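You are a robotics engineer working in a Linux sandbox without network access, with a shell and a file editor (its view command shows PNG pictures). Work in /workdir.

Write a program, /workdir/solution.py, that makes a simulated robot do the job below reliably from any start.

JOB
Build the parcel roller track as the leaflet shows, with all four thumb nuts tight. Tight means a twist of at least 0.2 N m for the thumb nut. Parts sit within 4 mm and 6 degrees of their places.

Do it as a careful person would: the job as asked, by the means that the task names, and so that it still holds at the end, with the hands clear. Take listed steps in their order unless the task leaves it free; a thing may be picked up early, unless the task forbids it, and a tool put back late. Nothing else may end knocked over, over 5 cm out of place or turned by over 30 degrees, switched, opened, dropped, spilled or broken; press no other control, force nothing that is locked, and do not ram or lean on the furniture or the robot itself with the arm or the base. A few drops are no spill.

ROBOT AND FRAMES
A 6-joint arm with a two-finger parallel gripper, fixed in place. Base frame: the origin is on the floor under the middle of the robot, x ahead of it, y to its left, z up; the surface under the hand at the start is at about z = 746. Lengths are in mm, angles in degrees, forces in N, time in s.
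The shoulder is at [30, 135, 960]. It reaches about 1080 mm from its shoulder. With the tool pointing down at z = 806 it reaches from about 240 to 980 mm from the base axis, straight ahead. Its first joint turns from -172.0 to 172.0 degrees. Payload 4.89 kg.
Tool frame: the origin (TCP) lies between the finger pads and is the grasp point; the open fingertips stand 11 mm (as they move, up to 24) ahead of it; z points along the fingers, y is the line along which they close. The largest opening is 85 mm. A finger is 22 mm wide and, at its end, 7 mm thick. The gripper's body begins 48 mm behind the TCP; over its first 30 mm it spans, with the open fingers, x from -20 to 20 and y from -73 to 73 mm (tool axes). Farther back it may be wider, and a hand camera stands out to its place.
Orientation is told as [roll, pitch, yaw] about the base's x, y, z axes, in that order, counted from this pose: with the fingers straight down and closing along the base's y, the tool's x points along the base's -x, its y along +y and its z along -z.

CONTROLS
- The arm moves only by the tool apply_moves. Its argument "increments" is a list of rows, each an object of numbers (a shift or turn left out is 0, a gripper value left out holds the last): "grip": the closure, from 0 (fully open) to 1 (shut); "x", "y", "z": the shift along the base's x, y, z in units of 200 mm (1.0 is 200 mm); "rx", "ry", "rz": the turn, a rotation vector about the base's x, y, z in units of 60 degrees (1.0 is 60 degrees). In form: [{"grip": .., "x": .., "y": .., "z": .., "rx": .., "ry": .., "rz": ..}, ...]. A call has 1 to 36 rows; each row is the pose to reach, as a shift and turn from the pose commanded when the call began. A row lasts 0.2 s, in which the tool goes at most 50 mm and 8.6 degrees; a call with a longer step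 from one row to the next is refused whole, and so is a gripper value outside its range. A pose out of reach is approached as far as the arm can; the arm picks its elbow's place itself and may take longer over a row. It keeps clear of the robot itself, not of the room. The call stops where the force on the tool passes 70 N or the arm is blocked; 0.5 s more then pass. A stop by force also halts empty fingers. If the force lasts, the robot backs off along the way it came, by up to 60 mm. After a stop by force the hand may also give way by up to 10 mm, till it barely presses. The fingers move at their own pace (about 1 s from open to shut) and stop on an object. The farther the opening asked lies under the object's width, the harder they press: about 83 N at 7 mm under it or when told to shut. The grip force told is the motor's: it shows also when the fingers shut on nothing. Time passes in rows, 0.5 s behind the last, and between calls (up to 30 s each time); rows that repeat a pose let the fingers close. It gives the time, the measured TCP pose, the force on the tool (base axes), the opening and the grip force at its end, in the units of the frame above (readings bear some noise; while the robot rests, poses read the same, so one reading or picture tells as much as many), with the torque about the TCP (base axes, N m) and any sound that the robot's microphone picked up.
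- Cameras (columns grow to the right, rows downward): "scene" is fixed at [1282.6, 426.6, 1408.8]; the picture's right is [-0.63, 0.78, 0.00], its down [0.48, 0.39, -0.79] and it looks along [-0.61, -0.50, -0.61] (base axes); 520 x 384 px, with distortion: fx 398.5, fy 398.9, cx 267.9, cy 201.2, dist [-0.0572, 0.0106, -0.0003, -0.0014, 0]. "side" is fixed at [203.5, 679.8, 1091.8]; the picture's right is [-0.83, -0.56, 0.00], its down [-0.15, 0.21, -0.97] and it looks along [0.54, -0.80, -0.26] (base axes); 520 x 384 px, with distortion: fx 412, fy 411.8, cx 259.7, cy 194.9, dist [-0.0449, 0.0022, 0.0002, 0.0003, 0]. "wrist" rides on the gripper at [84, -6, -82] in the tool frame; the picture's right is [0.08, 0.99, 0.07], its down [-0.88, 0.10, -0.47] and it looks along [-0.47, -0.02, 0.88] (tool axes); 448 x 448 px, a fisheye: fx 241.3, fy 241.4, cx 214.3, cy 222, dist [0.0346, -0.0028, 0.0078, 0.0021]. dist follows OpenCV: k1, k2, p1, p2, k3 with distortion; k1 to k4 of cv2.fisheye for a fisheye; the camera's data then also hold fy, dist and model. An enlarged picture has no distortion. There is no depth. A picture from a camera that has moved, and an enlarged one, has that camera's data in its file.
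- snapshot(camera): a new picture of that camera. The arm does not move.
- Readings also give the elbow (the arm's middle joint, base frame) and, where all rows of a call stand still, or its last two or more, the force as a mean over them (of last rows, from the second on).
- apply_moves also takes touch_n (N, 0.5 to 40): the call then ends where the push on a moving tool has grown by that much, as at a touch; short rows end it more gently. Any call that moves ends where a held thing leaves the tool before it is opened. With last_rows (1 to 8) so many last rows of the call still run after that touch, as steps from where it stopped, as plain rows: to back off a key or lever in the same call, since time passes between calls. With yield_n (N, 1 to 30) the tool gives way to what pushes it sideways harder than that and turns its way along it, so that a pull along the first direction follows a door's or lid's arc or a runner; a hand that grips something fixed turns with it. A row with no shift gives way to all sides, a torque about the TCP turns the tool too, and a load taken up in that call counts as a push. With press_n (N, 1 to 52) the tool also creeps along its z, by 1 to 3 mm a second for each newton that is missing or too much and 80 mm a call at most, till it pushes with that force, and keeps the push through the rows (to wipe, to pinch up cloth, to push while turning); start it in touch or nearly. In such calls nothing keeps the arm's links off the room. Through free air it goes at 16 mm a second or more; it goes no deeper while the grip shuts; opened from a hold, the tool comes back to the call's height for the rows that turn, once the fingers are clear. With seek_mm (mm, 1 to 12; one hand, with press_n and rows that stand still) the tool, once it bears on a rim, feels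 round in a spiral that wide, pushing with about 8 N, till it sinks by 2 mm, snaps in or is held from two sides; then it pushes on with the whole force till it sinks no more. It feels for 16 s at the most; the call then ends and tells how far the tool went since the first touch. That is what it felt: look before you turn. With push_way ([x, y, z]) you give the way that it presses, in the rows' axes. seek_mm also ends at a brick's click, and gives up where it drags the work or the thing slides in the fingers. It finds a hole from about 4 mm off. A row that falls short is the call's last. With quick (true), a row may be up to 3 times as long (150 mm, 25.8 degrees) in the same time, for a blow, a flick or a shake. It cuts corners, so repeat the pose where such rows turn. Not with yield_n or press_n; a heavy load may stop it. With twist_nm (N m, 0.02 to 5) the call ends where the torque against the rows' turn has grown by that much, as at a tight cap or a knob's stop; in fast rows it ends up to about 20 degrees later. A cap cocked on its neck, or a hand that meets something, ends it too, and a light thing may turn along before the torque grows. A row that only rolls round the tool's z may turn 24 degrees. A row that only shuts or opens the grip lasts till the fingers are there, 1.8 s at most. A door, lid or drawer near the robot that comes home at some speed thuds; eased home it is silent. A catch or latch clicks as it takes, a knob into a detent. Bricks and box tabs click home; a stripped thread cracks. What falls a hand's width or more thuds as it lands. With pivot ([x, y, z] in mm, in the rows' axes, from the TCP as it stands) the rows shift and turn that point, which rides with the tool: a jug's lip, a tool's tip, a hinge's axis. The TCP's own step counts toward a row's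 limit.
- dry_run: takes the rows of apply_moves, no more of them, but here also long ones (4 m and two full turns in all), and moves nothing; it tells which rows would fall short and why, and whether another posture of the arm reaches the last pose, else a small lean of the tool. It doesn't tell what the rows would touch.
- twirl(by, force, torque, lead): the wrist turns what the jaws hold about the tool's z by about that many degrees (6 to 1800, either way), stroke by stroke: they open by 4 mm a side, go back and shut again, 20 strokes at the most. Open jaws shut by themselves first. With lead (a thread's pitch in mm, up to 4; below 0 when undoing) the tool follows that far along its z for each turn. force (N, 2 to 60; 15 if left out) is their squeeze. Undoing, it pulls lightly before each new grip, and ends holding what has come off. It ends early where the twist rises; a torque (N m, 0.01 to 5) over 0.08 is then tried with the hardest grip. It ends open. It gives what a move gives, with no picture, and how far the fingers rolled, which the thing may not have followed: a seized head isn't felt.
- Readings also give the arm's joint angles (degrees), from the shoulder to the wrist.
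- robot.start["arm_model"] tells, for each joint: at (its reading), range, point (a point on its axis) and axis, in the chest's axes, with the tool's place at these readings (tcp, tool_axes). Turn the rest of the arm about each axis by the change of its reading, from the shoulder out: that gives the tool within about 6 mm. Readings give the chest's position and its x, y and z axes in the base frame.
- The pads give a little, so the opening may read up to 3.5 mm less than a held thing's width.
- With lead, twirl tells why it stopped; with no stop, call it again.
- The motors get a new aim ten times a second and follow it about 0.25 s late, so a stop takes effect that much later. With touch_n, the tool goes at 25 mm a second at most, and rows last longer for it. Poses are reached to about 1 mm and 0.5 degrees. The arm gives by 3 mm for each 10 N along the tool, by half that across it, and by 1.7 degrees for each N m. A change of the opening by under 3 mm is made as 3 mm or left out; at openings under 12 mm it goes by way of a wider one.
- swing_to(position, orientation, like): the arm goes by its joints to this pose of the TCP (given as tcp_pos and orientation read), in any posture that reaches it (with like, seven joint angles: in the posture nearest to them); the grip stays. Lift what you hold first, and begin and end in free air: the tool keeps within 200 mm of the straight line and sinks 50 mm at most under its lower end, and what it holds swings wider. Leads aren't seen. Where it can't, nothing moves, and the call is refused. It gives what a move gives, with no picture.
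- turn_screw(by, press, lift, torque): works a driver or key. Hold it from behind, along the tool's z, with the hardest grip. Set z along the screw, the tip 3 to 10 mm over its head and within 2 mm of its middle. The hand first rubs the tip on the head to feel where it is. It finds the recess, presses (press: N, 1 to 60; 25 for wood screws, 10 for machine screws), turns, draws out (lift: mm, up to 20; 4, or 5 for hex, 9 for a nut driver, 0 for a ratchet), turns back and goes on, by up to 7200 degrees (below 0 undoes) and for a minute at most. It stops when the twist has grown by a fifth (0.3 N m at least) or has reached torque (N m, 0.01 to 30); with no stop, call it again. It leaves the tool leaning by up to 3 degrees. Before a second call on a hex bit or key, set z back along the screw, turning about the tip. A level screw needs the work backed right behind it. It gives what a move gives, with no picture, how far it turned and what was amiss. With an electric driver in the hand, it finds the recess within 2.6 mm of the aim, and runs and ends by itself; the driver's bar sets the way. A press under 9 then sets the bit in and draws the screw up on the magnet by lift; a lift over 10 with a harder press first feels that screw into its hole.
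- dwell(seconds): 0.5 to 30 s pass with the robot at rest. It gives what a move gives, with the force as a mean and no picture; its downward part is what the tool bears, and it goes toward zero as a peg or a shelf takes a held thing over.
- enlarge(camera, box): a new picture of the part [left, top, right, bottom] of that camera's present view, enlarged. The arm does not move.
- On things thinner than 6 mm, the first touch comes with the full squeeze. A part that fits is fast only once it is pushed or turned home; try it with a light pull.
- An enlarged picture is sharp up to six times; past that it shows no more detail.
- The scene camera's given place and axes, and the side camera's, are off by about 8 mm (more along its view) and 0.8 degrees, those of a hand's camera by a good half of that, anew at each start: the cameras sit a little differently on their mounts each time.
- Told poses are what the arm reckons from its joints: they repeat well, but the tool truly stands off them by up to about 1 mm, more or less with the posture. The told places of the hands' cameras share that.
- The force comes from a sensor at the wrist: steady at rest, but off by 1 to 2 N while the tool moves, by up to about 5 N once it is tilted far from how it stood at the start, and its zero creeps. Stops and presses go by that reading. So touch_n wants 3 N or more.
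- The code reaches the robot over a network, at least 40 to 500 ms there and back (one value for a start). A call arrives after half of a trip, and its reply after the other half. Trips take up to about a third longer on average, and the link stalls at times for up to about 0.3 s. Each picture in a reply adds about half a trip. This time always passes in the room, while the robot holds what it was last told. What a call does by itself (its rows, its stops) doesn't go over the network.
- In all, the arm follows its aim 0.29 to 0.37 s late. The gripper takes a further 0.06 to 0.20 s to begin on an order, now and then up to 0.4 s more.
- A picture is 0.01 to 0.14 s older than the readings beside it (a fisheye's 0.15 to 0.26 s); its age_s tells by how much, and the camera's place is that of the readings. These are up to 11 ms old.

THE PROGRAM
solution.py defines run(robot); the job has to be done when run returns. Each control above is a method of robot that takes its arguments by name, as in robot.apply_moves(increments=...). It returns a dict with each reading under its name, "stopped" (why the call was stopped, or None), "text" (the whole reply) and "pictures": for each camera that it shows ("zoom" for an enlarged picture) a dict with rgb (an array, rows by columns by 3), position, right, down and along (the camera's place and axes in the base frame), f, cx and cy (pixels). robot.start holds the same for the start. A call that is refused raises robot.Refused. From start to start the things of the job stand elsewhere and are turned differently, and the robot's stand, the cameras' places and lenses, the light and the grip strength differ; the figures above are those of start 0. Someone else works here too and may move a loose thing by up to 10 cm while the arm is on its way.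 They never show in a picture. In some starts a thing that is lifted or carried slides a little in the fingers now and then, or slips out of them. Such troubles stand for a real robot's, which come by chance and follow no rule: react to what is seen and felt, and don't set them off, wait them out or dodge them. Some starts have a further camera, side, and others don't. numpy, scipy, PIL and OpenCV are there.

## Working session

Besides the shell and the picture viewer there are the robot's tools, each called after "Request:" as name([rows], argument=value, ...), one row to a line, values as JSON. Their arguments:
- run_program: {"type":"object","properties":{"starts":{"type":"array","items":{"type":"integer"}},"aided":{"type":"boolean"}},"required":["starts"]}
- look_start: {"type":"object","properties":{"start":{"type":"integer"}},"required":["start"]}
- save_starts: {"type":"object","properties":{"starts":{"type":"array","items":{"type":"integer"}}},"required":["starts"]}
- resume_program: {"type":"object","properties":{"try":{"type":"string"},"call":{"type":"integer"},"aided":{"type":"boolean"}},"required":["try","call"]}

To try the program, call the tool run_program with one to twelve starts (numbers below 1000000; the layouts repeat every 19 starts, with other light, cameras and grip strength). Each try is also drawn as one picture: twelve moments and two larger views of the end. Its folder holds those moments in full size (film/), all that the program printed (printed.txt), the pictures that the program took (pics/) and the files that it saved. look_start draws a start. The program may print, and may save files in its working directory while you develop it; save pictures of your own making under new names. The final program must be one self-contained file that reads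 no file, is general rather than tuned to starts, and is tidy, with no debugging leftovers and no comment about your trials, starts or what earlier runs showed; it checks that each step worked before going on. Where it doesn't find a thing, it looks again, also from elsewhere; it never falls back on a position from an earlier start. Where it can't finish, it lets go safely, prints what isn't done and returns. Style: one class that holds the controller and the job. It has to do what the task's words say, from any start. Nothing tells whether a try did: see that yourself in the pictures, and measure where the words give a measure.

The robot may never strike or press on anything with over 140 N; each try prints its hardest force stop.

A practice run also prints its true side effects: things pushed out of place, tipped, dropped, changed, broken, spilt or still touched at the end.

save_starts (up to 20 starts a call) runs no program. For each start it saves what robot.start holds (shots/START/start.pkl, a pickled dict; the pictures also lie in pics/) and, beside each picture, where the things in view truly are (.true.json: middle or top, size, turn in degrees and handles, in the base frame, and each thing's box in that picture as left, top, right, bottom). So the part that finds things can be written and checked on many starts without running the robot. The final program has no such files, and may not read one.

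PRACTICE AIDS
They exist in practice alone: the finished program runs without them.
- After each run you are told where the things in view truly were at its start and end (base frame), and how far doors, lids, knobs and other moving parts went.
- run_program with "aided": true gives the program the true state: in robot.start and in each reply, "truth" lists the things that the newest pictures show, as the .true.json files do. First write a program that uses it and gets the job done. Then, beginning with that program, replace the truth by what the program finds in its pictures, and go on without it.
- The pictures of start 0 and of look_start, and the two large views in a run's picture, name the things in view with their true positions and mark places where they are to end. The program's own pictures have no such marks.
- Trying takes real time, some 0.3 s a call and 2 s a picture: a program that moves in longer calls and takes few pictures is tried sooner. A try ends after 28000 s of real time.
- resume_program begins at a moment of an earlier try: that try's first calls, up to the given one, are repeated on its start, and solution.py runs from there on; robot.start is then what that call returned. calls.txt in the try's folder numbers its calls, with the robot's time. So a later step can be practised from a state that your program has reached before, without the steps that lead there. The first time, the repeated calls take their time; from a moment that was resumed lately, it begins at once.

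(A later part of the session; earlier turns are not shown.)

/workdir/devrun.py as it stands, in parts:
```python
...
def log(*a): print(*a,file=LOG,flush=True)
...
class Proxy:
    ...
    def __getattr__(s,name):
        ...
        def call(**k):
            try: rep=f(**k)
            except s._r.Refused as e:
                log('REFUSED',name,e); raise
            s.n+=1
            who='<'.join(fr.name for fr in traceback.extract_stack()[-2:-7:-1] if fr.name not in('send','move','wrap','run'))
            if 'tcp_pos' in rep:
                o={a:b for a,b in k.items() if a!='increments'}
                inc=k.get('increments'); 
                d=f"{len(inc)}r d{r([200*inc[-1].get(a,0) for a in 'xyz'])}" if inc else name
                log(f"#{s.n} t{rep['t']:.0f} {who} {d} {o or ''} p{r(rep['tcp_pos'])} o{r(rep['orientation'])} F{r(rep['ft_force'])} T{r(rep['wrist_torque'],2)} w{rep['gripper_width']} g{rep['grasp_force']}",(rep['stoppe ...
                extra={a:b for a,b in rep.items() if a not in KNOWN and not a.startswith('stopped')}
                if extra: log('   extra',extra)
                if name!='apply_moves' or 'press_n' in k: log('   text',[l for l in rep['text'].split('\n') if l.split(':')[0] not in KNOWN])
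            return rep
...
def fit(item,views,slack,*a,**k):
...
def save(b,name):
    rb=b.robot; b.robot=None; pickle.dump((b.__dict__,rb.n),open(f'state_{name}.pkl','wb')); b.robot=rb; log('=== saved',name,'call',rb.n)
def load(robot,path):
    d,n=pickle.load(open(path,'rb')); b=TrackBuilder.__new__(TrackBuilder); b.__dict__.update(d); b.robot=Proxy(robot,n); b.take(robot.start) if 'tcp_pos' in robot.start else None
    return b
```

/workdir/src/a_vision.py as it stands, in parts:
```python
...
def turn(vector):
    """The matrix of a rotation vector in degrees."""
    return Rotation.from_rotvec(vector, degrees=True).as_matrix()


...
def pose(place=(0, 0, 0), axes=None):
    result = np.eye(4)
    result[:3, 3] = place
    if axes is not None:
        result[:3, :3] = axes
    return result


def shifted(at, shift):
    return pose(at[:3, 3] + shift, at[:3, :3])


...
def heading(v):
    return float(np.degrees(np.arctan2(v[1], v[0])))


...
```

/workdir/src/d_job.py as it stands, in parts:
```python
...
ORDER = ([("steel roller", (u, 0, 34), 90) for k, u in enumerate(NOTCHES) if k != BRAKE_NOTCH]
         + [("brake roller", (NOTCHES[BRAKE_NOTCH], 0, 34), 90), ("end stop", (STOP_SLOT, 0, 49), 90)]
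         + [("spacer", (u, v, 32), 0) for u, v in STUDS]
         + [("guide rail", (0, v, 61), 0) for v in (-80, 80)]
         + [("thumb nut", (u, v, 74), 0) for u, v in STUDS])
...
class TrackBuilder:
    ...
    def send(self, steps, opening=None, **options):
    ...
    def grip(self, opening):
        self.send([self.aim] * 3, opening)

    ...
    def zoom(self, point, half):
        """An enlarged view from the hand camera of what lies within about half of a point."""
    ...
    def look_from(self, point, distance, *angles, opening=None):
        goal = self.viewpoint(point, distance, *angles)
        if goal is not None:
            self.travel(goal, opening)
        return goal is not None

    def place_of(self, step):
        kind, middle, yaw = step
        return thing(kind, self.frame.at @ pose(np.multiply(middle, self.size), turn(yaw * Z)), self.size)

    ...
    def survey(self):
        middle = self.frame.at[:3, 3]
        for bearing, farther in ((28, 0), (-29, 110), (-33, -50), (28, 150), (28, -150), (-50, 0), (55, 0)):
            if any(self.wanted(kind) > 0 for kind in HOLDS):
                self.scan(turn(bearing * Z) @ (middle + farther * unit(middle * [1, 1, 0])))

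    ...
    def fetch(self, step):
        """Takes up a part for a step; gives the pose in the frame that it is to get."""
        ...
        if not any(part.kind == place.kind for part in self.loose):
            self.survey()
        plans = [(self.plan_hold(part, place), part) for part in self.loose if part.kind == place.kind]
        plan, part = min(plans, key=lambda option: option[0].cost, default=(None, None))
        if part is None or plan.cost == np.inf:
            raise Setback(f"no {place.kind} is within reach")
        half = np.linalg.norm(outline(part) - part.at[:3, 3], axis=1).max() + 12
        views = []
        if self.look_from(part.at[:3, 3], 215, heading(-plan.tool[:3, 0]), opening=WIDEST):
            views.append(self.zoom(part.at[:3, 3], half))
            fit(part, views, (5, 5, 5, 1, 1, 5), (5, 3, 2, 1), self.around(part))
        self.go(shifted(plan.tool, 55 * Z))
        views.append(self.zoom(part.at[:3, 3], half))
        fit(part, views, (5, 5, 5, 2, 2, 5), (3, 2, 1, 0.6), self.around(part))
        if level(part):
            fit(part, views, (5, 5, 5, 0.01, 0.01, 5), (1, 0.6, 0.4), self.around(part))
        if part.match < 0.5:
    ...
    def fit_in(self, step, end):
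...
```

Request:
run_program(starts=[15,17,11], aided=true)

```text
start 15: the program ran to its end; ended at 124 s after 79 calls; force stops 0; side effects: none; picture: runs/012_start15/film.png
truly, at the start (base frame, mm): track frame middle [660.0, -61.0, 796.0], turned -104.0 degrees; steel roller middle [484.0, 289.0, 779.0], turned -15.0 degrees; steel roller middle [522.0, 278.0, 779.0], turned -16.0 degrees; steel roller middle [600.0, 258.0, 779.0], turned -15.0 degrees; steel roller middle [638.0, 248.0, 779.0], turned -15.0 degrees; steel roller middle [561.0, 268.0, 779.0], turned 165.0 degrees; steel roller middle [716.0, 227.0, 779.0], turned -15.0 degrees; brake roller middle [677.0, 237.0, 779.0], turned 165.0 degrees; steel roller middle [754.0, 217.0, 779.0], turned -15.0 degrees; spacer middle [428.0, -524.0, 781.0], turned 83.0 degrees; spacer middle [497.0, -459.0, 789.0], turned 35.0 degrees; spacer middle [511.0, -525.0, 789.0], turned 149.0 degrees; spacer middle [589.0, -490.0, 789.0], turned -126.0 degrees; guide rail middle [609.0, -346.0, 780.0], turned -180.0 degrees; guide rail middle [612.0, -393.0, 780.0], turned 179.0 degrees; end stop middle [696.0, -511.0, 799.0], turned 89.0 degrees
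truly, at the end (base frame, mm): track frame middle [660.0, -61.0, 796.0], turned -104.0 degrees; steel roller middle [484.0, 289.0, 779.0], turned -15.0 degrees; steel roller middle [522.0, 278.0, 779.0], turned -16.0 degrees; steel roller middle [600.0, 258.0, 779.0], turned -15.0 degrees; steel roller middle [638.0, 248.0, 779.0], turned -15.0 degrees; steel roller middle [561.0, 268.0, 779.0], turned 165.0 degrees; steel roller middle [716.0, 227.0, 779.0], turned -15.0 degrees; brake roller middle [677.0, 237.0, 779.0], turned 165.0 degrees; steel roller middle [754.0, 217.0, 779.0], turned -15.0 degrees; spacer middle [428.0, -524.0, 781.0], turned 83.0 degrees; spacer middle [497.0, -459.0, 789.0], turned 35.0 degrees; spacer middle [511.0, -525.0, 789.0], turned 149.0 degrees; spacer middle [589.0, -490.0, 789.0], turned -126.0 degrees; guide rail middle [609.0, -346.0, 780.0], turned -180.0 degrees; guide rail middle [612.0, -393.0, 780.0], turned 179.0 degrees; end stop middle [696.0, -511.0, 799.0], turned 89.0 degrees
ended: Setback('the end stop has been moved')

start 17: the program ran to its end; ended at 366 s after 201 calls; force stops 0; side effects: none; picture: runs/012_start17/film.png
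truly, at the start (base frame, mm): track frame middle [672.0, 24.0, 795.0], turned -93.0 degrees; steel roller middle [705.0, 320.0, 778.0], turned 6.0 degrees; steel roller middle [509.0, 299.0, 778.0], turned 6.0 degrees; steel roller middle [587.0, 308.0, 778.0], turned 6.0 degrees; steel roller middle [627.0, 312.0, 778.0], turned 6.0 degrees; steel roller middle [467.0, 312.0, 778.0], turned -176.0 degrees; steel roller middle [548.0, 304.0, 778.0], turned 6.0 degrees; brake roller middle [666.0, 316.0, 778.0], turned -174.0 degrees; steel roller middle [745.0, 324.0, 778.0], turned 6.0 degrees; spacer middle [541.0, -386.0, 788.0], turned -112.0 degrees; spacer middle [593.0, -361.0, 788.0], turned 51.0 degrees; spacer middle [495.0, -364.0, 780.0], turned 157.0 degrees; spacer middle [678.0, -406.0, 788.0], turned 88.0 degrees; guide rail middle [726.0, -239.0, 779.0], turned 172.0 degrees; guide rail middle [719.0, -296.0, 779.0], turned 175.0 degrees; end stop middle [776.0, -418.0, 798.0], turned 80.0 degrees
truly, at the end (base frame, mm): track frame middle [672.0, 24.0, 795.0], turned -93.0 degrees; steel roller middle [675.0, 61.0, 790.0], turned -93.0 degrees; steel roller middle [678.0, 140.0, 790.0], turned -93.0 degrees; steel roller middle [666.0, -98.0, 790.0], turned -93.0 degrees; steel roller middle [670.0, -18.0, 790.0], turned -93.0 degrees; steel roller middle [680.0, 180.0, 790.0], turned 87.0 degrees; steel roller middle [672.0, 22.0, 790.0], turned -93.0 degrees; brake roller middle [668.0, -57.0, 790.0], turned 87.0 degrees; steel roller middle [676.0, 100.0, 790.0], turned -93.0 degrees; spacer middle [541.0, -386.0, 788.0], turned -112.0 degrees; spacer middle [593.0, -361.0, 788.0], turned 51.0 degrees; spacer middle [495.0, -364.0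, 780.0], turned 157.0 degrees; spacer middle [678.0, -406.0, 788.0], turned 88.0 degrees; guide rail middle [726.0, -239.0, 779.0], turned 172.0 degrees; guide rail middle [719.0, -296.0, 779.0], turned 175.0 degrees; end stop middle [664.0, -134.0, 804.0], turned 87.0 degrees

start 11: the program ran to its end; ended at 199 s after 122 calls; force stops 0; side effects: none; picture: runs/012_start11/film.png
truly, at the start (base frame, mm): track frame middle [682.0, -112.0, 799.0], turned -111.0 degrees; steel roller middle [652.0, 219.0, 781.0], turned -12.0 degrees; steel roller middle [609.0, 228.0, 781.0], turned -12.0 degrees; steel roller middle [566.0, 237.0, 781.0], turned -12.0 degrees; steel roller middle [738.0, 202.0, 781.0], turned 168.0 degrees; steel roller middle [782.0, 193.0, 781.0], turned -12.0 degrees; steel roller middle [825.0, 184.0, 781.0], turned -12.0 degrees; brake roller middle [695.0, 211.0, 781.0], turned -12.0 degrees; steel roller middle [868.0, 175.0, 781.0], turned -12.0 degrees; spacer middle [472.0, -536.0, 791.0], turned -67.0 degrees; spacer middle [490.0, -574.0, 791.0], turned 93.0 degrees; spacer middle [555.0, -546.0, 791.0], turned 110.0 degrees; spacer middle [609.0, -572.0, 791.0], turned -30.0 degrees; guide rail middle [618.0, -360.0, 782.0], turned 163.0 degrees; guide rail middle [615.0, -447.0, 782.0], turned 173.0 degrees; end stop middle [703.0, -585.0, 803.0], turned 84.0 degrees
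truly, at the end (base frame, mm): track frame middle [682.0, -112.0, 799.0], turned -111.0 degrees; steel roller middle [652.0, 219.0, 781.0], turned -12.0 degrees; steel roller middle [609.0, 228.0, 781.0], turned -12.0 degrees; steel roller middle [566.0, 237.0, 781.0], turned -12.0 degrees; steel roller middle [738.0, 202.0, 781.0], turned 168.0 degrees; steel roller middle [782.0, 193.0, 781.0], turned -12.0 degrees; steel roller middle [825.0, 184.0, 781.0], turned -12.0 degrees; brake roller middle [695.0, 211.0, 781.0], turned -12.0 degrees; steel roller middle [868.0, 175.0, 781.0], turned -12.0 degrees; spacer middle [472.0, -536.0, 791.0], turned -67.0 degrees; spacer middle [490.0, -574.0, 791.0], turned 93.0 degrees; spacer middle [647.0, 31.0, 791.0], turned 149.0 degrees; spacer middle [561.0, -195.0, 791.0], turned 2.0 degrees; guide rail middle [618.0, -360.0, 782.0], turned 163.0 degrees; guide rail middle [615.0, -445.0, 782.0], turned 170.0 degrees; end stop middle [620.0, -276.0, 809.0], turned 69.0 degrees
ended: Setback('stopped in row 5: the held thing left the tool; the commanded pose is now the measured one')
```

```bash
cd /workdir && sed -n '/STEP 8/,$p' runs/012_start11/log.txt | sed 's/T\[[^]]*\]//' | cut -c1-190; grep -E "end stop|scan.*m0.[6-9]" runs/012_start15/log.txt | cut -c1-120
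```

```text
STEP 8 ('end stop', (168.0, 0, 49), 90)
#56 t92 go<travel<look_from 29r d[226.9, -1096.2, -100.0]  p[756.4, -546.4, 929.8] o[-6.8, 3.6, 18.4] F[0.0, 1.7, 0.4]  w85.1 g0.0 
   fit30 fetch end stop m0.76/144 sc0.73 at[702.7, -584.8, 801.7] d[-1.08, 1.7, 2.67] a[-0.4, -0.3, -0.2]
#58 t94 go<fetch 7r d[-52.2, -40.3, -39.9]  p[704.0, -586.4, 890.3] o[0.2, 0.0, -5.8] F[-0.3, 0.4, 1.0]  w85.1 g0.0 
   fit31 fetch end stop m0.68/309 sc0.73 at[703.3, -584.8, 800.9] d[0.6, -0.04, -0.83] a[0.1, 0.1, -0.0]
   fit32 fetch end stop m0.66/309 sc0.73 at[703.5, -584.7, 800.6] d[0.19, 0.08, -0.26] a[-0.0, 0.0, 0.0]
#60 t96 go<settle<fetch 6r d[-0.3, 1.7, -23.9]  p[703.8, -584.6, 865.9] o[0.0, -0.1, -6.1] F[0.1, 1.3, 0.5]  w14.4 g0.0 
#61 t97 go<settle<fetch 2r d[-0.3, -0.1, 0.1]  p[703.8, -584.6, 865.9] o[0.0, -0.1, -6.1] F[0.1, 1.4, 0.2]  w14.4 g0.1 
#62 t99 lower<fetch 7r d[0.0, 0.0, -29.5] {'touch_n': 5} p[704.0, -584.7, 837.6] o[0.0, -0.1, -6.1] F[0.9, 0.6, 0.3]  w14.4 g0.1 
#63 t101 grip<fetch<<module> 3r d[0.0, 0.0, 0.0]  p[703.9, -584.8, 837.1] o[0.0, -0.1, -6.1] F[0.9, 0.6, 1.1]  w6.4 g76.3 
#64 t102 go<fetch 2r d[0.0, 0.0, 25.0]  p[703.6, -584.7, 861.8] o[0.0, -0.1, -6.1] F[0.9, 0.6, -0.2]  w6.4 g76.1 
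=== saved 8a call 64
#65 t106 go<travel<fit_in 13r d[-83.2, 307.7, 44.7]  p[619.9, -276.9, 906.4] o[0.0, 0.0, -20.8] F[0.4, 1.1, -0.6]  w6.4 g76.5 
   fit33 sight_held end stop m0.77/117 sc0.00 at[619.5, -276.9, 870.5] d[0.38, -0.17, 0.09] a[0.0, 0.2, -0.0]
   fit34 sight_frame frame m0.93/241 sc0.00 at[682.1, -111.6, 757.4] d[-0.2, 0.24, 0.08] a[-0.0, 0.0, 0.0]
#68 t107 go<settle<fit_in 4r d[0.1, 0.3, -24.8]  p[620.0, -276.9, 881.6] o[0.0, 0.0, -20.8] F[1.0, 0.1, 0.6]  w6.4 g77.0 
#69 t108 go<settle<fit_in 2r d[0.2, 0.1, -0.1]  p[620.9, -276.3, 881.4] o[0.2, -0.7, -20.8] F[0.5, 0.3, 0.1]  w6.4 g76.4 
#70 t110 lower<fit_in 7r d[0.0, 0.0, -8.9] {'touch_n': 5} p[620.8, -276.5, 872.4] o[0.1, -0.7, -20.7] F[0.3, 1.0, -0.7]  w6.4 g76.8 
#71 t112 lower<fit_in 7r d[0.0, 0.0, -28.5] {'touch_n': 5} p[620.8, -276.6, 844.2] o[0.2, -0.7, -20.7] F[-0.2, 0.9, -0.3]  w6.4 g75.9 
#72 t114 grip<fit_in<<module> 3r d[0.0, 0.0, 0.0]  p[620.8, -276.6, 844.2] o[0.2, -0.7, -20.7] F[-0.1, 0.4, 0.3]  w14.1 g0.0 
#73 t116 go<fit_in 6r d[0.0, 0.0, 60.0]  p[621.0, -276.7, 904.1] o[0.2, -0.7, -20.7] F[0.2, 0.4, 0.8]  w14.1 g0.0 
   fit35 fit_in end stop m0.86/165 sc0.00 at[620.2, -276.7, 808.6] d[0.29, 0.13, -0.35] a[0.5, 0.1, 0.2]
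=== saved 8b call 74
STEP 9 ('spacer', (-115.0, -80.0, 32), 0)
#75 t122 go<travel<look_from 12r d[-24.4, -329.0, 13.7]  p[595.6, -605.1, 918.1] o[0.1, 8.0, -59.7] F[0.4, 0.5, 0.2]  w85.1 g0.2 
   fit36 fetch spacer m1.00/60 sc0.90 at[555.5, -545.8, 791.7] d[0.22, 0.53, 1.53] a[-0.0, 0.0, -0.0]
#77 t124 go<fetch 5r d[-40.7, 59.4, -39.3]  p[555.2, -546.2, 878.7] o[0.1, 0.1, -60.0] F[-0.1, 0.6, 0.1]  w85.1 g0.1 
   fit37 fetch spacer m0.99/161 sc0.90 at[555.2, -545.9, 791.0] d[-0.27, -0.16, -0.69] a[-0.1, 0.1, 0.0]
   fit38 fetch spacer m0.93/161 sc0.90 at[555.1, -545.9, 791.1] d[-0.04, 0.01, 0.06] a[0.0, -0.0, 0.0]
#79 t126 go<settle<fetch 6r d[-0.1, 0.4, -33.4]  p[555.4, -546.0, 845.3] o[0.2, 0.0, -60.0] F[0.7, 0.8, 0.0]  w25.3 g0.1 
#80 t128 go<settle<fetch 2r d[-0.3, 0.1, -0.4]  p[555.4, -546.0, 845.3] o[0.2, 0.0, -60.0] F[0.9, 0.8, 0.1]  w25.3 g0.0 
#81 t130 lower<fetch 6r d[0.0, 0.0, -21.1] {'touch_n': 5} p[555.2, -546.0, 824.0] o[0.2, 0.0, -60.0] F[0.2, 0.8, 0.9]  w25.3 g0.1 
#82 t131 grip<fetch<<module> 3r d[0.0, 0.0, 0.0]  p[555.2, -546.0, 824.2] o[-0.2, 0.0, -60.0] F[-0.3, 0.6, 0.8]  w18.4 g77.4 
#83 t132 go<fetch 2r d[0.0, 0.0, 25.0]  p[555.2, -546.0, 849.1] o[-0.2, 0.0, -60.0] F[0.6, 0.5, -0.4]  w18.4 g77.7 
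=== saved 9a call 83
#84 t137 go<travel<fit_in 19r d[91.1, 577.1, 78.6]  p[646.4, 31.4, 927.5] o[-0.1, 0.0, -20.7] F[0.1, 1.0, 0.5]  w18.4 g77.8 
   fit39 sight_held spacer m0.95/92 sc0.00 at[646.0, 31.3, 894.6] d[0.32, -0.18, -0.27] a[-0.2, 0.0, -0.0]
   fit40 sight_frame frame m0.94/231 sc0.00 at[682.3, -112.2, 757.5] d[0.12, -0.59, 0.08] a[0.0, -0.0, 0.0]
#87 t139 go<settle<fit_in 4r d[0.4, -0.5, -25.2]  p[646.6, 31.0, 902.3] o[-0.1, 0.0, -20.6] F[-0.3, 0.9, 0.6]  w18.4 g78.0 
#88 t140 go<settle<fit_in 2r d[-0.2, -0.2, -0.4]  p[646.6, 31.0, 902.3] o[-0.1, 0.0, -20.6] F[0.0, 1.2, 0.6]  w18.4 g77.5 
#89 t142 lower<fit_in 7r d[0.0, 0.0, -9.4] {'touch_n': 5} p[646.6, 30.8, 892.5] o[-0.1, 0.0, -20.6] F[0.9, 1.0, 0.4]  w18.4 g77.5 
#90 t146 lower<fit_in 15r d[0.0, 0.0, -69.5] {'touch_n': 5} p[647.0, 30.7, 824.3] o[-0.1, 0.0, -20.7] F[-0.1, 0.9, 3.8]  w18.4 g77.7 
#91 t147 grip<fit_in<<module> 3r d[0.0, 0.0, 0.0]  p[646.8, 30.8, 823.4] o[-0.1, 0.0, -20.7] F[0.3, 1.5, 0.6]  w25.3 g0.0 
#92 t149 go<fit_in 6r d[0.0, 0.0, 60.0]  p[646.9, 30.8, 883.1] o[-0.1, 0.0, -20.7] F[1.0, 1.8, 0.5]  w25.3 g0.0 
   fit41 fit_in spacer m0.98/92 sc0.00 at[646.5, 30.6, 791.6] d[0.47, 0.02, 0.47] a[-0.1, -0.2, 0.0]
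=== saved 9b call 93
STEP 10 ('spacer', (115.0, -80.0, 32), 0)
#94 t157 go<travel<look_from 20r d[-25.6, -674.3, 34.7]  p[620.7, -643.1, 917.3] o[0.1, 7.9, -85.2] F[1.0, 1.2, 1.2]  w84.8 g0.2 
   fit42 fetch spacer m1.00/60 sc0.89 at[608.8, -571.5, 791.8] d[-0.05, 1.17, 2.03] a[-0.0, -0.0, -0.0]
#96 t159 go<fetch 8r d[-11.8, 71.1, -39.3]  p[609.1, -572.6, 878.2] o[-0.1, 0.1, -60.1] F[0.4, 0.6, 0.3]  w84.8 g0.0 
   fit43 fetch spacer m0.85/161 sc0.89 at[608.5, -571.8, 791.5] d[-0.33, -0.3, -0.3] a[-0.1, -0.0, 0.0]
   fit44 fetch spacer m0.82/161 sc0.89 at[608.5, -571.8, 791.5] d[-0.04, 0.01, -0.01] a[0.0, -0.0, 0.0]
#98 t163 go<settle<fetch 6r d[-0.4, 0.9, -32.6]  p[608.5, -571.7, 846.1] o[0.0, -0.2, -60.1] F[0.7, 0.3, 0.2]  w25.3 g0.1 
#99 t164 go<settle<fetch 2r d[-0.0, -0.1, -0.8]  p[608.3, -571.9, 845.0] o[-0.1, 0.3, -60.1] F[0.5, 1.1, -0.1]  w25.3 g0.1 
#100 t166 lower<fetch 6r d[0.0, 0.0, -20.4] {'touch_n': 5} p[608.5, -571.8, 824.7] o[-0.1, 0.3, -60.1] F[0.4, 1.8, 0.3]  w25.3 g0.1 
#101 t168 grip<fetch<<module> 3r d[0.0, 0.0, 0.0]  p[608.5, -571.8, 824.9] o[-0.1, 0.3, -60.1] F[0.2, 1.7, 1.0]  w17.9 g77.4 
#102 t169 go<fetch 2r d[0.0, 0.0, 25.0]  p[608.5, -571.6, 849.2] o[-0.1, 0.3, -60.1] F[0.0, 0.3, 0.4]  w17.9 g77.7 
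=== saved 10a call 102
#103 t172 go<travel<fit_in 14r d[-47.5, 376.1, 78.1]  p[560.9, -194.9, 927.2] o[0.0, -0.1, -20.7] F[0.1, 1.6, 0.3]  w17.3 g78.2 
   fit45 sight_held spacer m0.97/79 sc0.00 at[561.0, -195.2, 894.0] d[-0.13, -0.27, 0.02] a[-0.1, -0.3, 0.0]
   fit46 sight_frame frame m0.90/201 sc0.00 at[682.1, -111.9, 757.6] d[-0.15, 0.27, 0.04] a[-0.0, 0.0, -0.1]
#106 t174 go<settle<fit_in 4r d[-0.1, 0.6, -24.9]  p[561.1, -194.9, 902.8] o[0.1, 0.2, -20.7] F[0.8, 0.8, 0.5]  w17.3 g78.1 
#107 t175 go<settle<fit_in 2r d[-0.2, -0.2, -0.6]  p[561.1, -194.9, 902.9] o[0.1, 0.2, -20.7] F[0.5, 1.0, 0.6]  w17.3 g77.6 
#108 t177 lower<fit_in 8r d[0.0, 0.0, -9.7] {'touch_n': 5} p[561.1, -194.9, 892.3] o[0.1, 0.2, -20.7] F[0.4, 0.7, 0.1]  w17.3 g77.7 
#109 t181 lower<fit_in 15r d[0.0, 0.0, -68.9] {'touch_n': 5} p[561.1, -195.2, 824.9] o[0.1, 0.2, -20.7] F[0.8, 0.1, 0.4]  w17.3 g77.9 stopped in row 15: TOUCH
#110 t183 grip<fit_in<<module> 3r d[0.0, 0.0, 0.0]  p[561.0, -195.2, 824.9] o[0.1, 0.2, -20.7] F[0.1, 0.3, -0.5]  w25.3 g0.1 
#111 t184 go<fit_in 6r d[0.0, 0.0, 60.0]  p[560.8, -195.0, 885.0] o[0.1, 0.2, -20.7] F[-0.1, 1.3, -0.3]  w25.3 g0.0 
   fit47 fit_in spacer m0.98/91 sc0.00 at[560.7, -195.1, 792.0] d[-0.05, 0.24, 0.81] a[-0.1, -0.2, 0.0]
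=== saved 10b call 112
STEP 13 ('guide rail', (0, -80, 61), 0)
#113 t188 go<travel<look_from 11r d[126.3, -256.4, 23.8]  p[687.1, -451.5, 908.5] o[0.1, 7.9, -7.5] F[-0.3, 1.8, -0.4]  w85.1 g0.0 
   fit48 fetch guide rail m1.00/152 sc0.87 at[614.5, -447.5, 781.0] d[-0.96, 0.26, -0.29] a[-0.1, -0.2, -0.1]
#115 t190 go<fetch 5r d[-72.0, 3.8, -53.3]  p[615.2, -447.8, 855.6] o[-0.1, 0.1, -7.5] F[0.3, 1.4, 0.0]  w85.1 g0.0 
   fit49 fetch guide rail m1.00/296 sc0.87 at[614.9, -447.5, 781.2] d[0.34, -0.01, 0.23] a[-0.1, 0.1, 0.0]
   fit50 fetch guide rail m1.00/296 sc0.87 at[615.0, -447.6, 781.3] d[0.18, -0.02, 0.09] a[-0.0, -0.0, 0.0]
#117 t192 go<settle<fetch 6r d[-0.4, 0.2, -40.3]  p[614.8, -447.1, 815.3] o[-0.2, 0.1, -7.5] F[-0.1, 0.7, 1.1]  w41.3 g0.0 
#118 t193 go<settle<fetch 2r d[0.2, -0.5, -0.2]  p[615.4, -448.0, 815.1] o[0.2, -0.3, -7.5] F[-0.2, 0.8, 0.5]  w41.3 g0.0 
#119 t194 lower<fetch 4r d[0.0, 0.0, -14.6] {'touch_n': 5} p[615.3, -448.0, 800.1] o[0.2, -0.3, -7.5] F[0.1, 0.6, 0.1]  w41.3 g0.0 
#120 t196 grip<fetch<<module> 3r d[0.0, 0.0, 0.0]  p[615.4, -447.9, 800.1] o[0.2, -0.3, -7.5] F[-0.7, 1.1, 1.7]  w35.5 g77.6 
#121 t197 go<fetch 2r d[0.0, 0.0, 25.0]  p[615.0, -447.9, 825.0] o[0.2, -0.3, -7.5] F[0.3, 1.1, -1.2]  w35.5 g78.3 
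=== saved 13a call 121
#122 t199 go<travel<fit_in 19r d[-11.9, 365.8, 68.0]  p[612.9, -387.9, 895.4] o[0.2, -0.3, -24.3] F[0.2, 0.5, 0.2]  w0.0 g29.2 stopped in row 5: the held thing left the tool; the commanded p
Traceback (most recent call last):
  File "solution.py", line 11, in run
    b.fit_in(step,end); save(b,f'{k}b')
    ~~~~~~~~^^^^^^^^^^
  File "/workdir/src/d_job.py", line 381, in fit_in
    self.travel(shifted(seated(), (depth + 28) * Z))
    ~~~~~~~~~~~^^^^^^^^^^^^^^^^^^^^^^^^^^^^^^^^^^^^^
  File "/workdir/src/d_job.py", line 147, in travel
    self.go(self.cruising(self.aim), self.cruising(goal), goal, opening=opening)
    ~~~~~~~^^^^^^^^^^^^^^^^^^^^^^^^^^^^^^^^^^^^^^^^^^^^^^^^^^^^^^^^^^^^^^^^^^^^^
  File "/workdir/src/d_job.py", line 137, in go
    raise Setback(self.reply["stopped"])
dev.Setback: stopped in row 5: the held thing left the tool; the commanded pose is now the measured one

=== saved end call 122
   fit4 scan steel roller m0.73/124 sc0.84 at[755.3, 217.6, 778.8] d[-0.43, -0.37, -0.38] a[-0.0, 0.0, -0.5]
   fit5 scan steel roller m0.91/124 sc0.81 at[484.3, 289.4, 778.5] d[-0.37, 0.43, -0.74] a[-0.0, 0.0, -0.5]
   fit6 scan steel roller m0.79/122 sc0.80 at[716.5, 227.9, 778.7] d[0.51, 0.01, -0.51] a[-0.0, 0.0, -0.4]
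   fit7 scan steel roller m0.93/180 sc0.79 at[677.9, 238.1, 778.2] d[-1.22, 0.2, -1.05] a[0.0, -0.0, -0.5]
   fit8 scan steel roller m0.87/168 sc0.78 at[523.2, 279.1, 778.9] d[0.14, 0.04, -0.35] a[-0.0, 0.0, -1.3]
   fit9 scan steel roller m0.90/202 sc0.77 at[561.8, 268.8, 779.0] d[-0.97, 1.13, -0.24] a[-0.0, 0.0, -0.5]
   fit10 scan steel roller m0.81/171 sc0.77 at[600.4, 258.6, 778.6] d[-0.68, 0.85, -0.62] a[-0.0, 0.0, -0.5]
   fit11 scan steel roller m0.64/156 sc0.77 at[640.1, 248.2, 777.9] d[0.7, 0.45, -1.31] a[-0.0, 0.0, 0.2]
   fit12 scan end stop m0.49/115 sc0.56 at[491.2, 292.9, 798.1] d[1.32, 1.29, 0.9] a[0.0, 0.0, -0.4]
   fit13 scan guide rail m0.96/275 sc0.90 at[613.0, -393.6, 779.1] d[-0.07, -1.0, 0.42] a[0.0, 0.0, -0.6]
   fit14 scan guide rail m0.78/295 sc0.89 at[610.0, -346.3, 779.2] d[0.13, 1.6, 0.52] a[-0.0, 0.0, 0.1]
   fit15 scan end stop m0.60/165 sc0.79 at[697.6, -511.9, 797.6] d[-0.56, -1.28, 0.37] a[0.0, -0.0, -0.5]
   fit16 scan end stop m0.39/171 sc0.63 at[680.6, -511.8, 796.5] d[1.42, -1.2, -0.74] a[-0.0, 0.0, -0.8]
   fit17 scan end stop m0.37/185 sc0.62 at[717.7, -512.3, 796.2] d[0.52, -1.65, -1.02] a[-0.0, 0.0, 0.4]
   fit18 scan spacer m0.89/102 sc0.92 at[431.3, -523.7, 783.8] d[-2.21, -0.87, -2.91] a[-0.0, 0.0, -0.0]
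   fit19 scan spacer m0.92/102 sc0.91 at[497.7, -459.8, 787.4] d[-0.01, 0.09, 0.61] a[-0.0, 0.0, 0.0]
   fit20 scan spacer m0.91/129 sc0.90 at[589.6, -490.9, 786.7] d[0.09, 0.13, -0.03] a[-0.0, 0.0, 0.0]
   fit21 scan spacer m0.87/102 sc0.89 at[511.1, -525.7, 786.8] d[0.14, 0.14, 0.01] a[-0.0, 0.0, 0.0]
   fit24 scan thumb nut m0.93/89 sc0.88 at[460.0, -449.0, 771.4] d[0.05, 0.08, -0.15] a[-0.0, -0.0, 0.0]
   fit25 scan thumb nut m0.99/89 sc0.87 at[715.5, -453.6, 772.0] d[-0.01, 0.23, 0.47] a[0.0, 0.0, 0.0]
   fit26 scan thumb nut m0.96/156 sc0.85 at[532.4, -591.1, 767.6] d[-1.31, -1.67, -3.9] a[0.0, -0.0, -0.0]
   fit27 scan thumb nut m0.92/201 sc0.80 at[623.7, -453.0, 772.4] d[-0.02, 0.24, 0.93] a[0.0, -0.0, 0.0]
   fit28 scan end stop m0.57/134 sc0.58 at[761.0, 224.9, 799.5] d[-1.72, -1.84, 2.27] a[0.0, 0.0, -0.5]
   fit29 scan end stop m0.35/131 sc0.56 at[519.5, -391.7, 797.2] d[0.9, -0.69, -0.06] a[0.0, 0.0, 0.2]
STEP 8 ('end stop', (168.0, 0, 49), 90)
   fit30 scan end stop m0.49/116 sc0.55 at[490.9, 292.6, 797.1] d[1.04, 0.99, -0.17] a[-0.0, 0.0, -0.5]
   fit31 scan end stop m0.59/163 sc0.79 at[697.5, -511.9, 797.7] d[-0.71, -1.23, 0.47] a[0.0, -0.0, -0.6]
   fit32 scan end stop m0.32/173 sc0.63 at[681.1, -511.8, 796.9] d[1.91, -1.17, -0.29] a[0.0, -0.0, -0.7]
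   fit33 scan end stop m0.36/185 sc0.61 at[718.5, -512.1, 796.4] d[1.35, -1.48, -0.81] a[-0.0, 0.0, 0.5]
   fit34 scan end stop m0.60/131 sc0.58 at[761.5, 225.0, 798.4] d[-1.21, -3.22, 1.18] a[0.0, -0.0, -0.5]
   fit35 fetch end stop m0.00/0 sc0.58 at[761.5, 225.0, 798.4] d[0.0, 0.0, 0.0] a[0.0, 0.0, 0.0]
   fit36 fetch end stop m0.00/232 sc0.58 at[762.3, 226.1, 797.8] d[0.84, 1.06, -0.61] a[0.1, -0.4, 0.2]
   fit37 fetch end stop m0.00/201 sc0.58 at[762.2, 226.3, 797.8] d[-0.1, 0.18, -0.05] a[0.0, 0.0, -0.3]
dev.Setback: the end stop has been moved
```

```bash
cd /workdir && python - <<'E'
import cv2,numpy as np
a=cv2.imread('runs/012_start11/ov/032.jpg'); b=np.hstack([cv2.imread('runs/012_start11/ov/033.jpg'),cv2.imread('runs/012_start11/ov/035.jpg')])
cv2.imwrite('pics/m.png',np.vstack([a,b]))
E
```

```text
(no output)
```

View /workdir/pics/m.png

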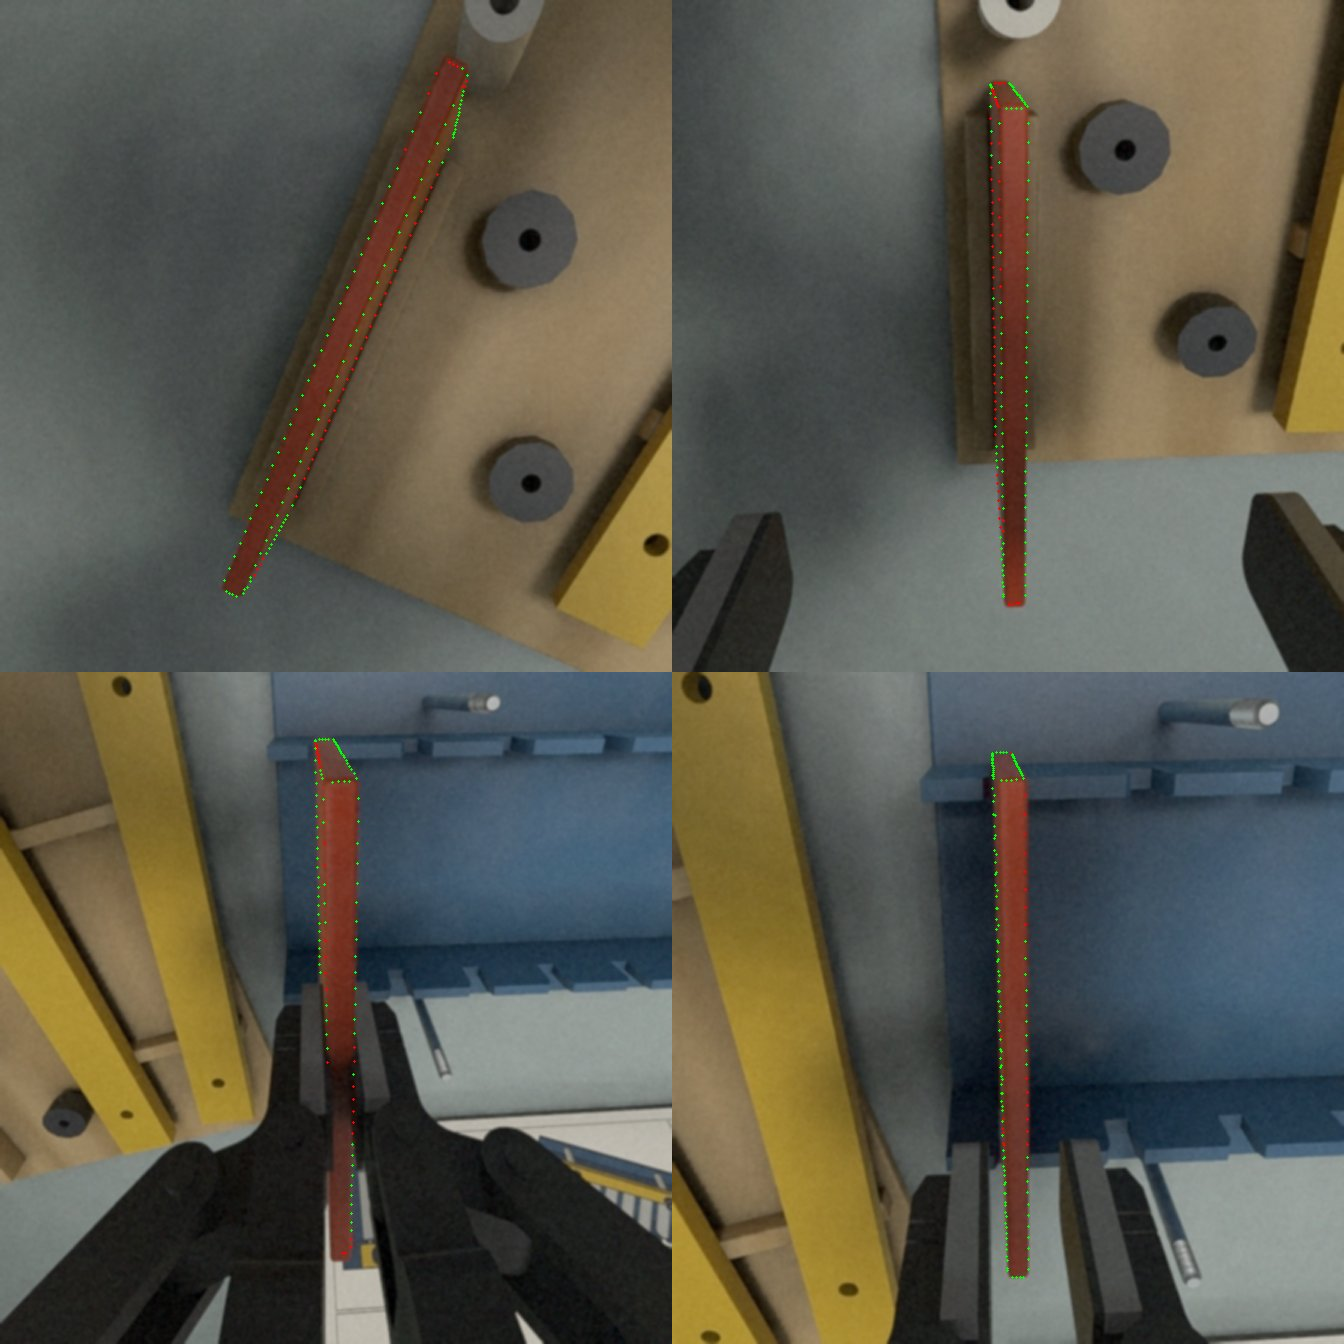

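```bash
cd /workdir && python - <<'E'
s=open('src/d_job.py').read()
s=s.replace('''        if self.look_from(part.at[:3, 3], 215, heading(-plan.tool[:3, 0]), opening=WIDEST):''','''        roll = 20 * np.sign(plan.tool[:3, 1] @ (part.at[:3, 3] * [1, 1, 0]))
        if self.look_from(part.at[:3, 3], 230, heading(-plan.tool[:3, 0]), -8, roll, opening=WIDEST):''')
open('src/d_job.py','w').write(s)
E
cat > solution.py <<'E'
import sys; sys.path.insert(0,'/workdir')
from devrun import *
def run(robot):
    b=load(robot,'/workdir/runs/012_start11/state_10b.pkl')
    try:
        for k in (13,15,16):
            step=ORDER[k]
            for attempt in range(2):
                log('STEP',k,step)
                try:
                    end=b.fetch(step); b.end=end; save(b,f'{k}a')
                    b.fit_in(step,end); save(b,f'{k}b'); break
                except Setback as e:
                    log('setback',e)
                    if k>13: raise
                    b.held=None; b.survey()
    except Exception as e:
        log(traceback.format_exc()); print('ended:',repr(e)); save(b,'end')
E
```

```text
(no output)
```

Request:
resume_program(try="012_start11", call=112, aided=true)

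```text
start 11: the program ran to its end; ended at 428 s after 58 calls; force stops 0; side effects: the hand isn't clear of rt nut3; picture: runs/013_start11/film.png
truly, at the start (base frame, mm): track frame middle [682.0, -112.0, 799.0], turned -111.0 degrees; steel roller middle [652.0, 219.0, 781.0], turned -12.0 degrees; steel roller middle [609.0, 228.0, 781.0], turned -12.0 degrees; steel roller middle [566.0, 237.0, 781.0], turned -12.0 degrees; steel roller middle [738.0, 202.0, 781.0], turned 168.0 degrees; steel roller middle [782.0, 193.0, 781.0], turned -12.0 degrees; steel roller middle [825.0, 184.0, 781.0], turned -12.0 degrees; brake roller middle [695.0, 211.0, 781.0], turned -12.0 degrees; steel roller middle [868.0, 175.0, 781.0], turned -12.0 degrees; spacer middle [472.0, -536.0, 791.0], turned -67.0 degrees; spacer middle [490.0, -574.0, 791.0], turned 93.0 degrees; spacer middle [555.0, -546.0, 791.0], turned 110.0 degrees; spacer middle [609.0, -572.0, 791.0], turned -30.0 degrees; guide rail middle [618.0, -360.0, 782.0], turned 163.0 degrees; guide rail middle [615.0, -447.0, 782.0], turned 173.0 degrees; end stop middle [703.0, -585.0, 803.0], turned 84.0 degrees
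truly, at the end (base frame, mm): track frame middle [681.0, -111.0, 799.0], turned -110.0 degrees; steel roller middle [652.0, 219.0, 781.0], turned -12.0 degrees; steel roller middle [609.0, 228.0, 781.0], turned -12.0 degrees; steel roller middle [566.0, 237.0, 781.0], turned -12.0 degrees; steel roller middle [738.0, 202.0, 781.0], turned 168.0 degrees; steel roller middle [782.0, 193.0, 781.0], turned -12.0 degrees; steel roller middle [825.0, 184.0, 781.0], turned -12.0 degrees; brake roller middle [695.0, 211.0, 781.0], turned -12.0 degrees; steel roller middle [868.0, 175.0, 781.0], turned -12.0 degrees; spacer middle [472.0, -536.0, 791.0], turned -67.0 degrees; spacer middle [490.0, -574.0, 791.0], turned 93.0 degrees; spacer middle [644.0, 31.0, 791.0], turned 149.0 degrees; spacer middle [560.0, -196.0, 791.0], turned 2.0 degrees; guide rail middle [618.0, -359.0, 782.0], turned 164.0 degrees; guide rail middle [602.0, -83.0, 822.0], turned 70.0 degrees; end stop middle [620.0, -276.0, 809.0], turned 70.0 degrees
ended: Setback('not written')
```

```bash
cd /workdir && grep -v "scan" runs/013_start11/log.txt | sed -n '10,$p' | grep -v "go<settle<fetch\|go<fetch" | cut -c1-420; tail -3 runs/013_start11/calls.txt
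```

```text
#120 t196 grip<fetch<<module> 3r d[0.0, 0.0, 0.0]  p[614.8, -448.2, 801.2] o[0.1, 0.0, -7.4] F[-0.2, 0.5, 0.8] T[-0.07, -0.09, 0.02] w35.5 g76.7 
=== saved 13a call 121
#122 t199 go<travel<fit_in 19r d[-11.3, 365.6, 67.4]  p[612.3, -387.8, 895.5] o[-0.2, -0.3, -24.5] F[0.3, 0.3, 0.7] T[-0.05, 0.04, 0.0] w0.0 g34.4 stopped in row 5: the held thing left the tool; the commanded pose is now the measured one
setback stopped in row 5: the held thing left the tool; the commanded pose is now the measured one
#123 t204 go<travel<look_from 19r d[108.8, 637.5, 134.5]  p[720.7, 250.3, 1029.6] o[0.0, 7.8, 18.7] F[0.4, 0.9, 0.2] T[-0.14, 0.04, 0.02] w0.0 g43.2 
#128 t209 go<travel<look_from 21r d[-62.9, -762.7, 7.3]  p[658.2, -512.8, 1037.2] o[0.0, 0.1, -38.2] F[0.3, 1.1, 0.0] T[-0.16, 0.06, 0.02] w0.0 g43.1 
STEP 13 ('guide rail', (0, -80, 61), 0)
#133 t215 go<travel<look_from 13r d[6.8, 128.4, -116.3]  p[664.3, -384.5, 921.2] o[-20.1, 0.1, 0.2] F[-0.6, 1.2, -0.5] T[-0.19, -0.07, 0.04] w85.1 g0.1 
   fit6 fetch guide rail m0.77/212 sc0.90 at[613.5, -442.0, 781.3] d[-0.69, -0.13, 0.22] a[0.2, -0.2, -0.0]
   fit7 fetch guide rail m0.85/356 sc0.90 at[613.6, -441.9, 781.5] d[0.12, 0.15, 0.21] a[0.3, 0.1, -0.0]
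   fit8 fetch guide rail m0.85/356 sc0.90 at[613.7, -441.9, 781.5] d[0.11, -0.02, 0.05] a[0.0, -0.0, -0.0]
#139 t222 lower<fetch 4r d[0.0, 0.0, -14.5] {'touch_n': 5} p[613.5, -441.8, 801.2] o[0.0, 0.1, 0.4] F[-0.2, 1.4, 0.5] T[-0.19, -0.01, 0.02] w40.3 g0.0 
#140 t224 grip<fetch<<module> 3r d[0.0, 0.0, 0.0]  p[613.5, -441.8, 801.4] o[0.0, 0.0, 0.3] F[0.3, 1.3, 1.2] T[-0.19, -0.06, 0.03] w35.5 g77.2 
=== saved 13a call 141
#142 t230 go<travel<fit_in 20r d[-10.3, 359.5, 67.2]  p[603.3, -82.3, 893.1] o[-0.1, -0.1, -110.6] F[0.6, 0.7, -0.8] T[-0.13, 0.09, 0.01] w35.5 g78.0 
   fit9 sight_held guide rail m0.91/152 sc0.00 at[603.1, -82.3, 873.6] d[-0.04, -0.16, 0.3] a[-0.0, -0.1, -0.0]
   fit10 sight_frame frame m0.88/126 sc0.00 at[682.1, -112.0, 757.6] d[-0.03, -0.11, -0.0] a[0.0, -0.0, -0.0]
#145 t231 go<settle<fit_in 4r d[0.1, -0.2, -24.7]  p[603.6, -82.4, 868.5] o[0.1, 0.3, -110.6] F[-0.3, 1.4, -0.6] T[-0.2, -0.04, 0.01] w35.5 g77.8 
#146 t232 go<settle<fit_in 2r d[-0.1, 0.0, 0.1]  p[603.5, -82.4, 868.5] o[0.1, 0.3, -110.6] F[-0.7, 1.3, -0.8] T[-0.19, -0.09, 0.01] w35.5 g77.9 
#147 t234 lower<fit_in 7r d[0.0, 0.0, -8.9] {'touch_n': 5} p[603.5, -82.4, 859.4] o[-0.2, -0.1, -110.6] F[0.5, 1.1, 0.0] T[-0.17, 0.07, 0.01] w35.5 g77.8 
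#148 t236 lower<fit_in 5r d[0.0, 0.0, -19.2] {'touch_n': 5} p[603.7, -82.5, 841.3] o[-0.1, 0.0, -110.6] F[0.8, 1.3, 2.3] T[-0.31, 0.04, -0.01] w35.5 g77.9 
#149 t238 grip<fit_in<<module> 3r d[0.0, 0.0, 0.0]  p[603.6, -82.2, 840.4] o[-0.1, 0.0, -110.6] F[0.5, 1.3, 0.9] T[-0.2, 0.08, 0.01] w40.3 g0.0 
#150 t240 go<fit_in 6r d[0.0, 0.0, 60.0]  p[603.4, -82.2, 900.5] o[-0.1, 0.0, -110.6] F[0.0, 0.8, 0.1] T[-0.14, 0.01, -0.01] w40.3 g0.1 
   fit11 fit_in guide rail m0.99/136 sc0.00 at[603.3, -82.5, 821.2] d[-0.09, -0.16, -0.49] a[0.2, -0.0, 0.0]
=== saved 13b call 151
STEP 15 ('thumb nut', (-115.0, -80.0, 74), 0)
#152 t251 go<travel<look_from 16r d[130.0, -497.5, 16.8]  p[732.8, -579.9, 917.1] o[20.0, 0.2, -45.3] F[2.0, 1.4, 2.2] T[-0.27, 0.35, -0.01] w84.8 g0.1 
   fit12 fetch thumb nut m0.93/88 sc0.89 at[729.1, -510.5, 774.6] d[-0.93, 0.3, 1.22] a[0.0, -0.1, 0.0]
   fit13 fetch thumb nut m0.97/177 sc0.89 at[729.1, -510.5, 774.4] d[0.01, -0.0, -0.19] a[-0.1, 0.1, -0.0]
   fit14 fetch thumb nut m0.97/177 sc0.89 at[729.1, -510.5, 774.4] d[0.01, 0.01, -0.02] a[-0.0, 0.0, -0.0]
#158 t259 lower<fetch 5r d[0.0, 0.0, -17.9] {'touch_n': 5} p[728.8, -510.0, 793.5] o[0.0, 0.1, -45.1] F[0.2, 0.5, -0.3] T[-0.1, 0.03, 0.01] w34.4 g0.0 
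#159 t261 grip<fetch<<module> 3r d[0.0, 0.0, 0.0]  p[728.9, -510.0, 793.7] o[0.0, 0.1, -45.1] F[0.7, 0.6, 0.0] T[-0.1, 0.09, 0.01] w29.1 g77.9 
=== saved 15a call 160
#161 t267 go<travel<fit_in 18r d[-83.1, 541.4, 77.6]  p[646.0, 31.2, 896.3] o[0.0, -0.2, -5.9] F[0.3, 1.1, 0.2] T[-0.15, 0.04, 0.0] w29.1 g77.6 
   fit15 sight_held thumb nut m0.99/89 sc0.00 at[646.6, 31.1, 877.3] d[-0.51, -0.02, 0.01] a[0.0, -0.3, 0.0]
   fit16 sight_frame frame m0.94/201 sc0.00 at[681.9, -112.2, 757.6] d[-0.16, -0.18, 0.07] a[0.0, -0.0, 0.0]
#164 t268 go<settle<fit_in 4r d[-0.6, -0.1, -24.9]  p[645.7, 30.4, 871.1] o[0.0, 0.5, -5.9] F[0.7, 1.4, -0.2] T[-0.2, 0.09, 0.02] w29.1 g77.7 
#165 t270 go<settle<fit_in 2r d[-0.3, 0.3, 0.2]  p[645.1, 31.2, 871.2] o[0.0, 0.5, -5.4] F[0.2, 1.8, 0.6] T[-0.26, 0.04, 0.02] w29.1 g77.6 
#166 t273 lower<screw_on<fit_in 18r d[0.0, 0.0, -16.8] {'touch_n': 4} p[645.4, 30.9, 860.3] o[0.0, 0.3, -5.4] F[0.6, 1.3, 1.1] T[-0.18, 0.07, 0.02] w29.1 g77.6 stopped in row 13: TOUCH
#167 t274 screw_on<fit_in<<module> 3r d[0.0, 0.0, 0.0] {'press_n': 8} p[645.4, 31.0, 860.3] o[0.0, 0.3, -5.4] F[-0.8, 1.2, 8.1] T[-0.13, 0.19, 0.01] w29.1 g77.4 
   text []
#168 t342 screw_on<fit_in<<module><_run_code twirl {'by': 1800, 'force': 15, 'torque': 0.3, 'lead': 1.0} p[644.8, 30.5, 858.2] o[-0.1, -0.2, -164.9] F[0.4, 0.9, 0.5] T[-0.13, 0.07, 0.0] w43.5 g0.0 
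   extra {'fingers rolled': 1060.0, 'strokes': 7}
   text ['fingers rolled: 1060.0', 'strokes: 7']
#169 t415 screw_on<fit_in<<module><_run_code twirl {'by': 1800, 'force': 15, 'torque': 0.3, 'lead': 1.0} p[644.3, 31.0, 856.6] o[0.0, 0.8, -90.9] F[-0.2, 0.7, 0.3] T[-0.12, -0.03, 0.0] w42.9 g0.1 the twist at the wrist rose to the torque asked for
   extra {'fingers rolled': 848.0, 'strokes': 7}
   text ['fingers rolled: 848.0', 'strokes: 7']
#170 t428 screw_on<fit_in<<module><_run_code twirl {'by': 1800, 'force': 15, 'torque': 0.3, 'lead': 1.0} p[643.1, 31.0, 856.9] o[-0.1, 0.8, -91.7] F[0.1, 1.3, 0.4] T[-0.2, 0.01, 0.0] w40.8 g0.0 the twist at the wrist rose to the torque asked for
   extra {'fingers rolled': 0.0, 'strokes': 2}
   text ['fingers rolled: 0.0', 'strokes: 2']
setback not written
Traceback (most recent call last):
  File "solution.py", line 12, in run
    b.fit_in(step,end); save(b,f'{k}b'); break
    ~~~~~~~~^^^^^^^^^^
  File "/workdir/src/d_job.py", line 387, in fit_in
    return self.screw_on(seated())
           ~~~~~~~~~~~~~^^^^^^^^^^
  File "/workdir/src/d_job.py", line 406, in screw_on
    raise Setback("not written")
dev.Setback: not written

=== saved end call 170
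168 341.7 s twirl
169 414.7 s twirl
170 427.5 s twirl
```

```bash
cd /workdir && cat > solution.py <<'E'
import sys; sys.path.insert(0,'/workdir')
from devrun import *
def run(robot):
    b=load(robot,'/workdir/runs/013_start11/state_end.pkl'); b.held=None; b.aim=b.tool
    home=b.aim
    try:
        b.grip(0)
        for k in range(12):
            b.send([b.aim@pose(axes=turn(1.5*Z))]*2)
            if abs(b.reply['wrist_torque'][2])>0.42: break
        b.send([b.aim]*5)
        b.grip(40); b.go(shifted(b.aim,60*Z))
        nut=b.place_of(ORDER[15]); p=nut.at[:3,3]; V=[b.zoom(p,30)]
        b.look_from(p,200,-20,0,55,opening=85); V.append(b.zoom(p,30))
        fit(nut,V,(4,4,4,1,1,1))
        log(nut.at[2,3]-b.table,74*b.size)
    except Exception as e:
        log(traceback.format_exc()); print('ended:',repr(e)); save(b,'end')
E
```

```text
(no output)
```

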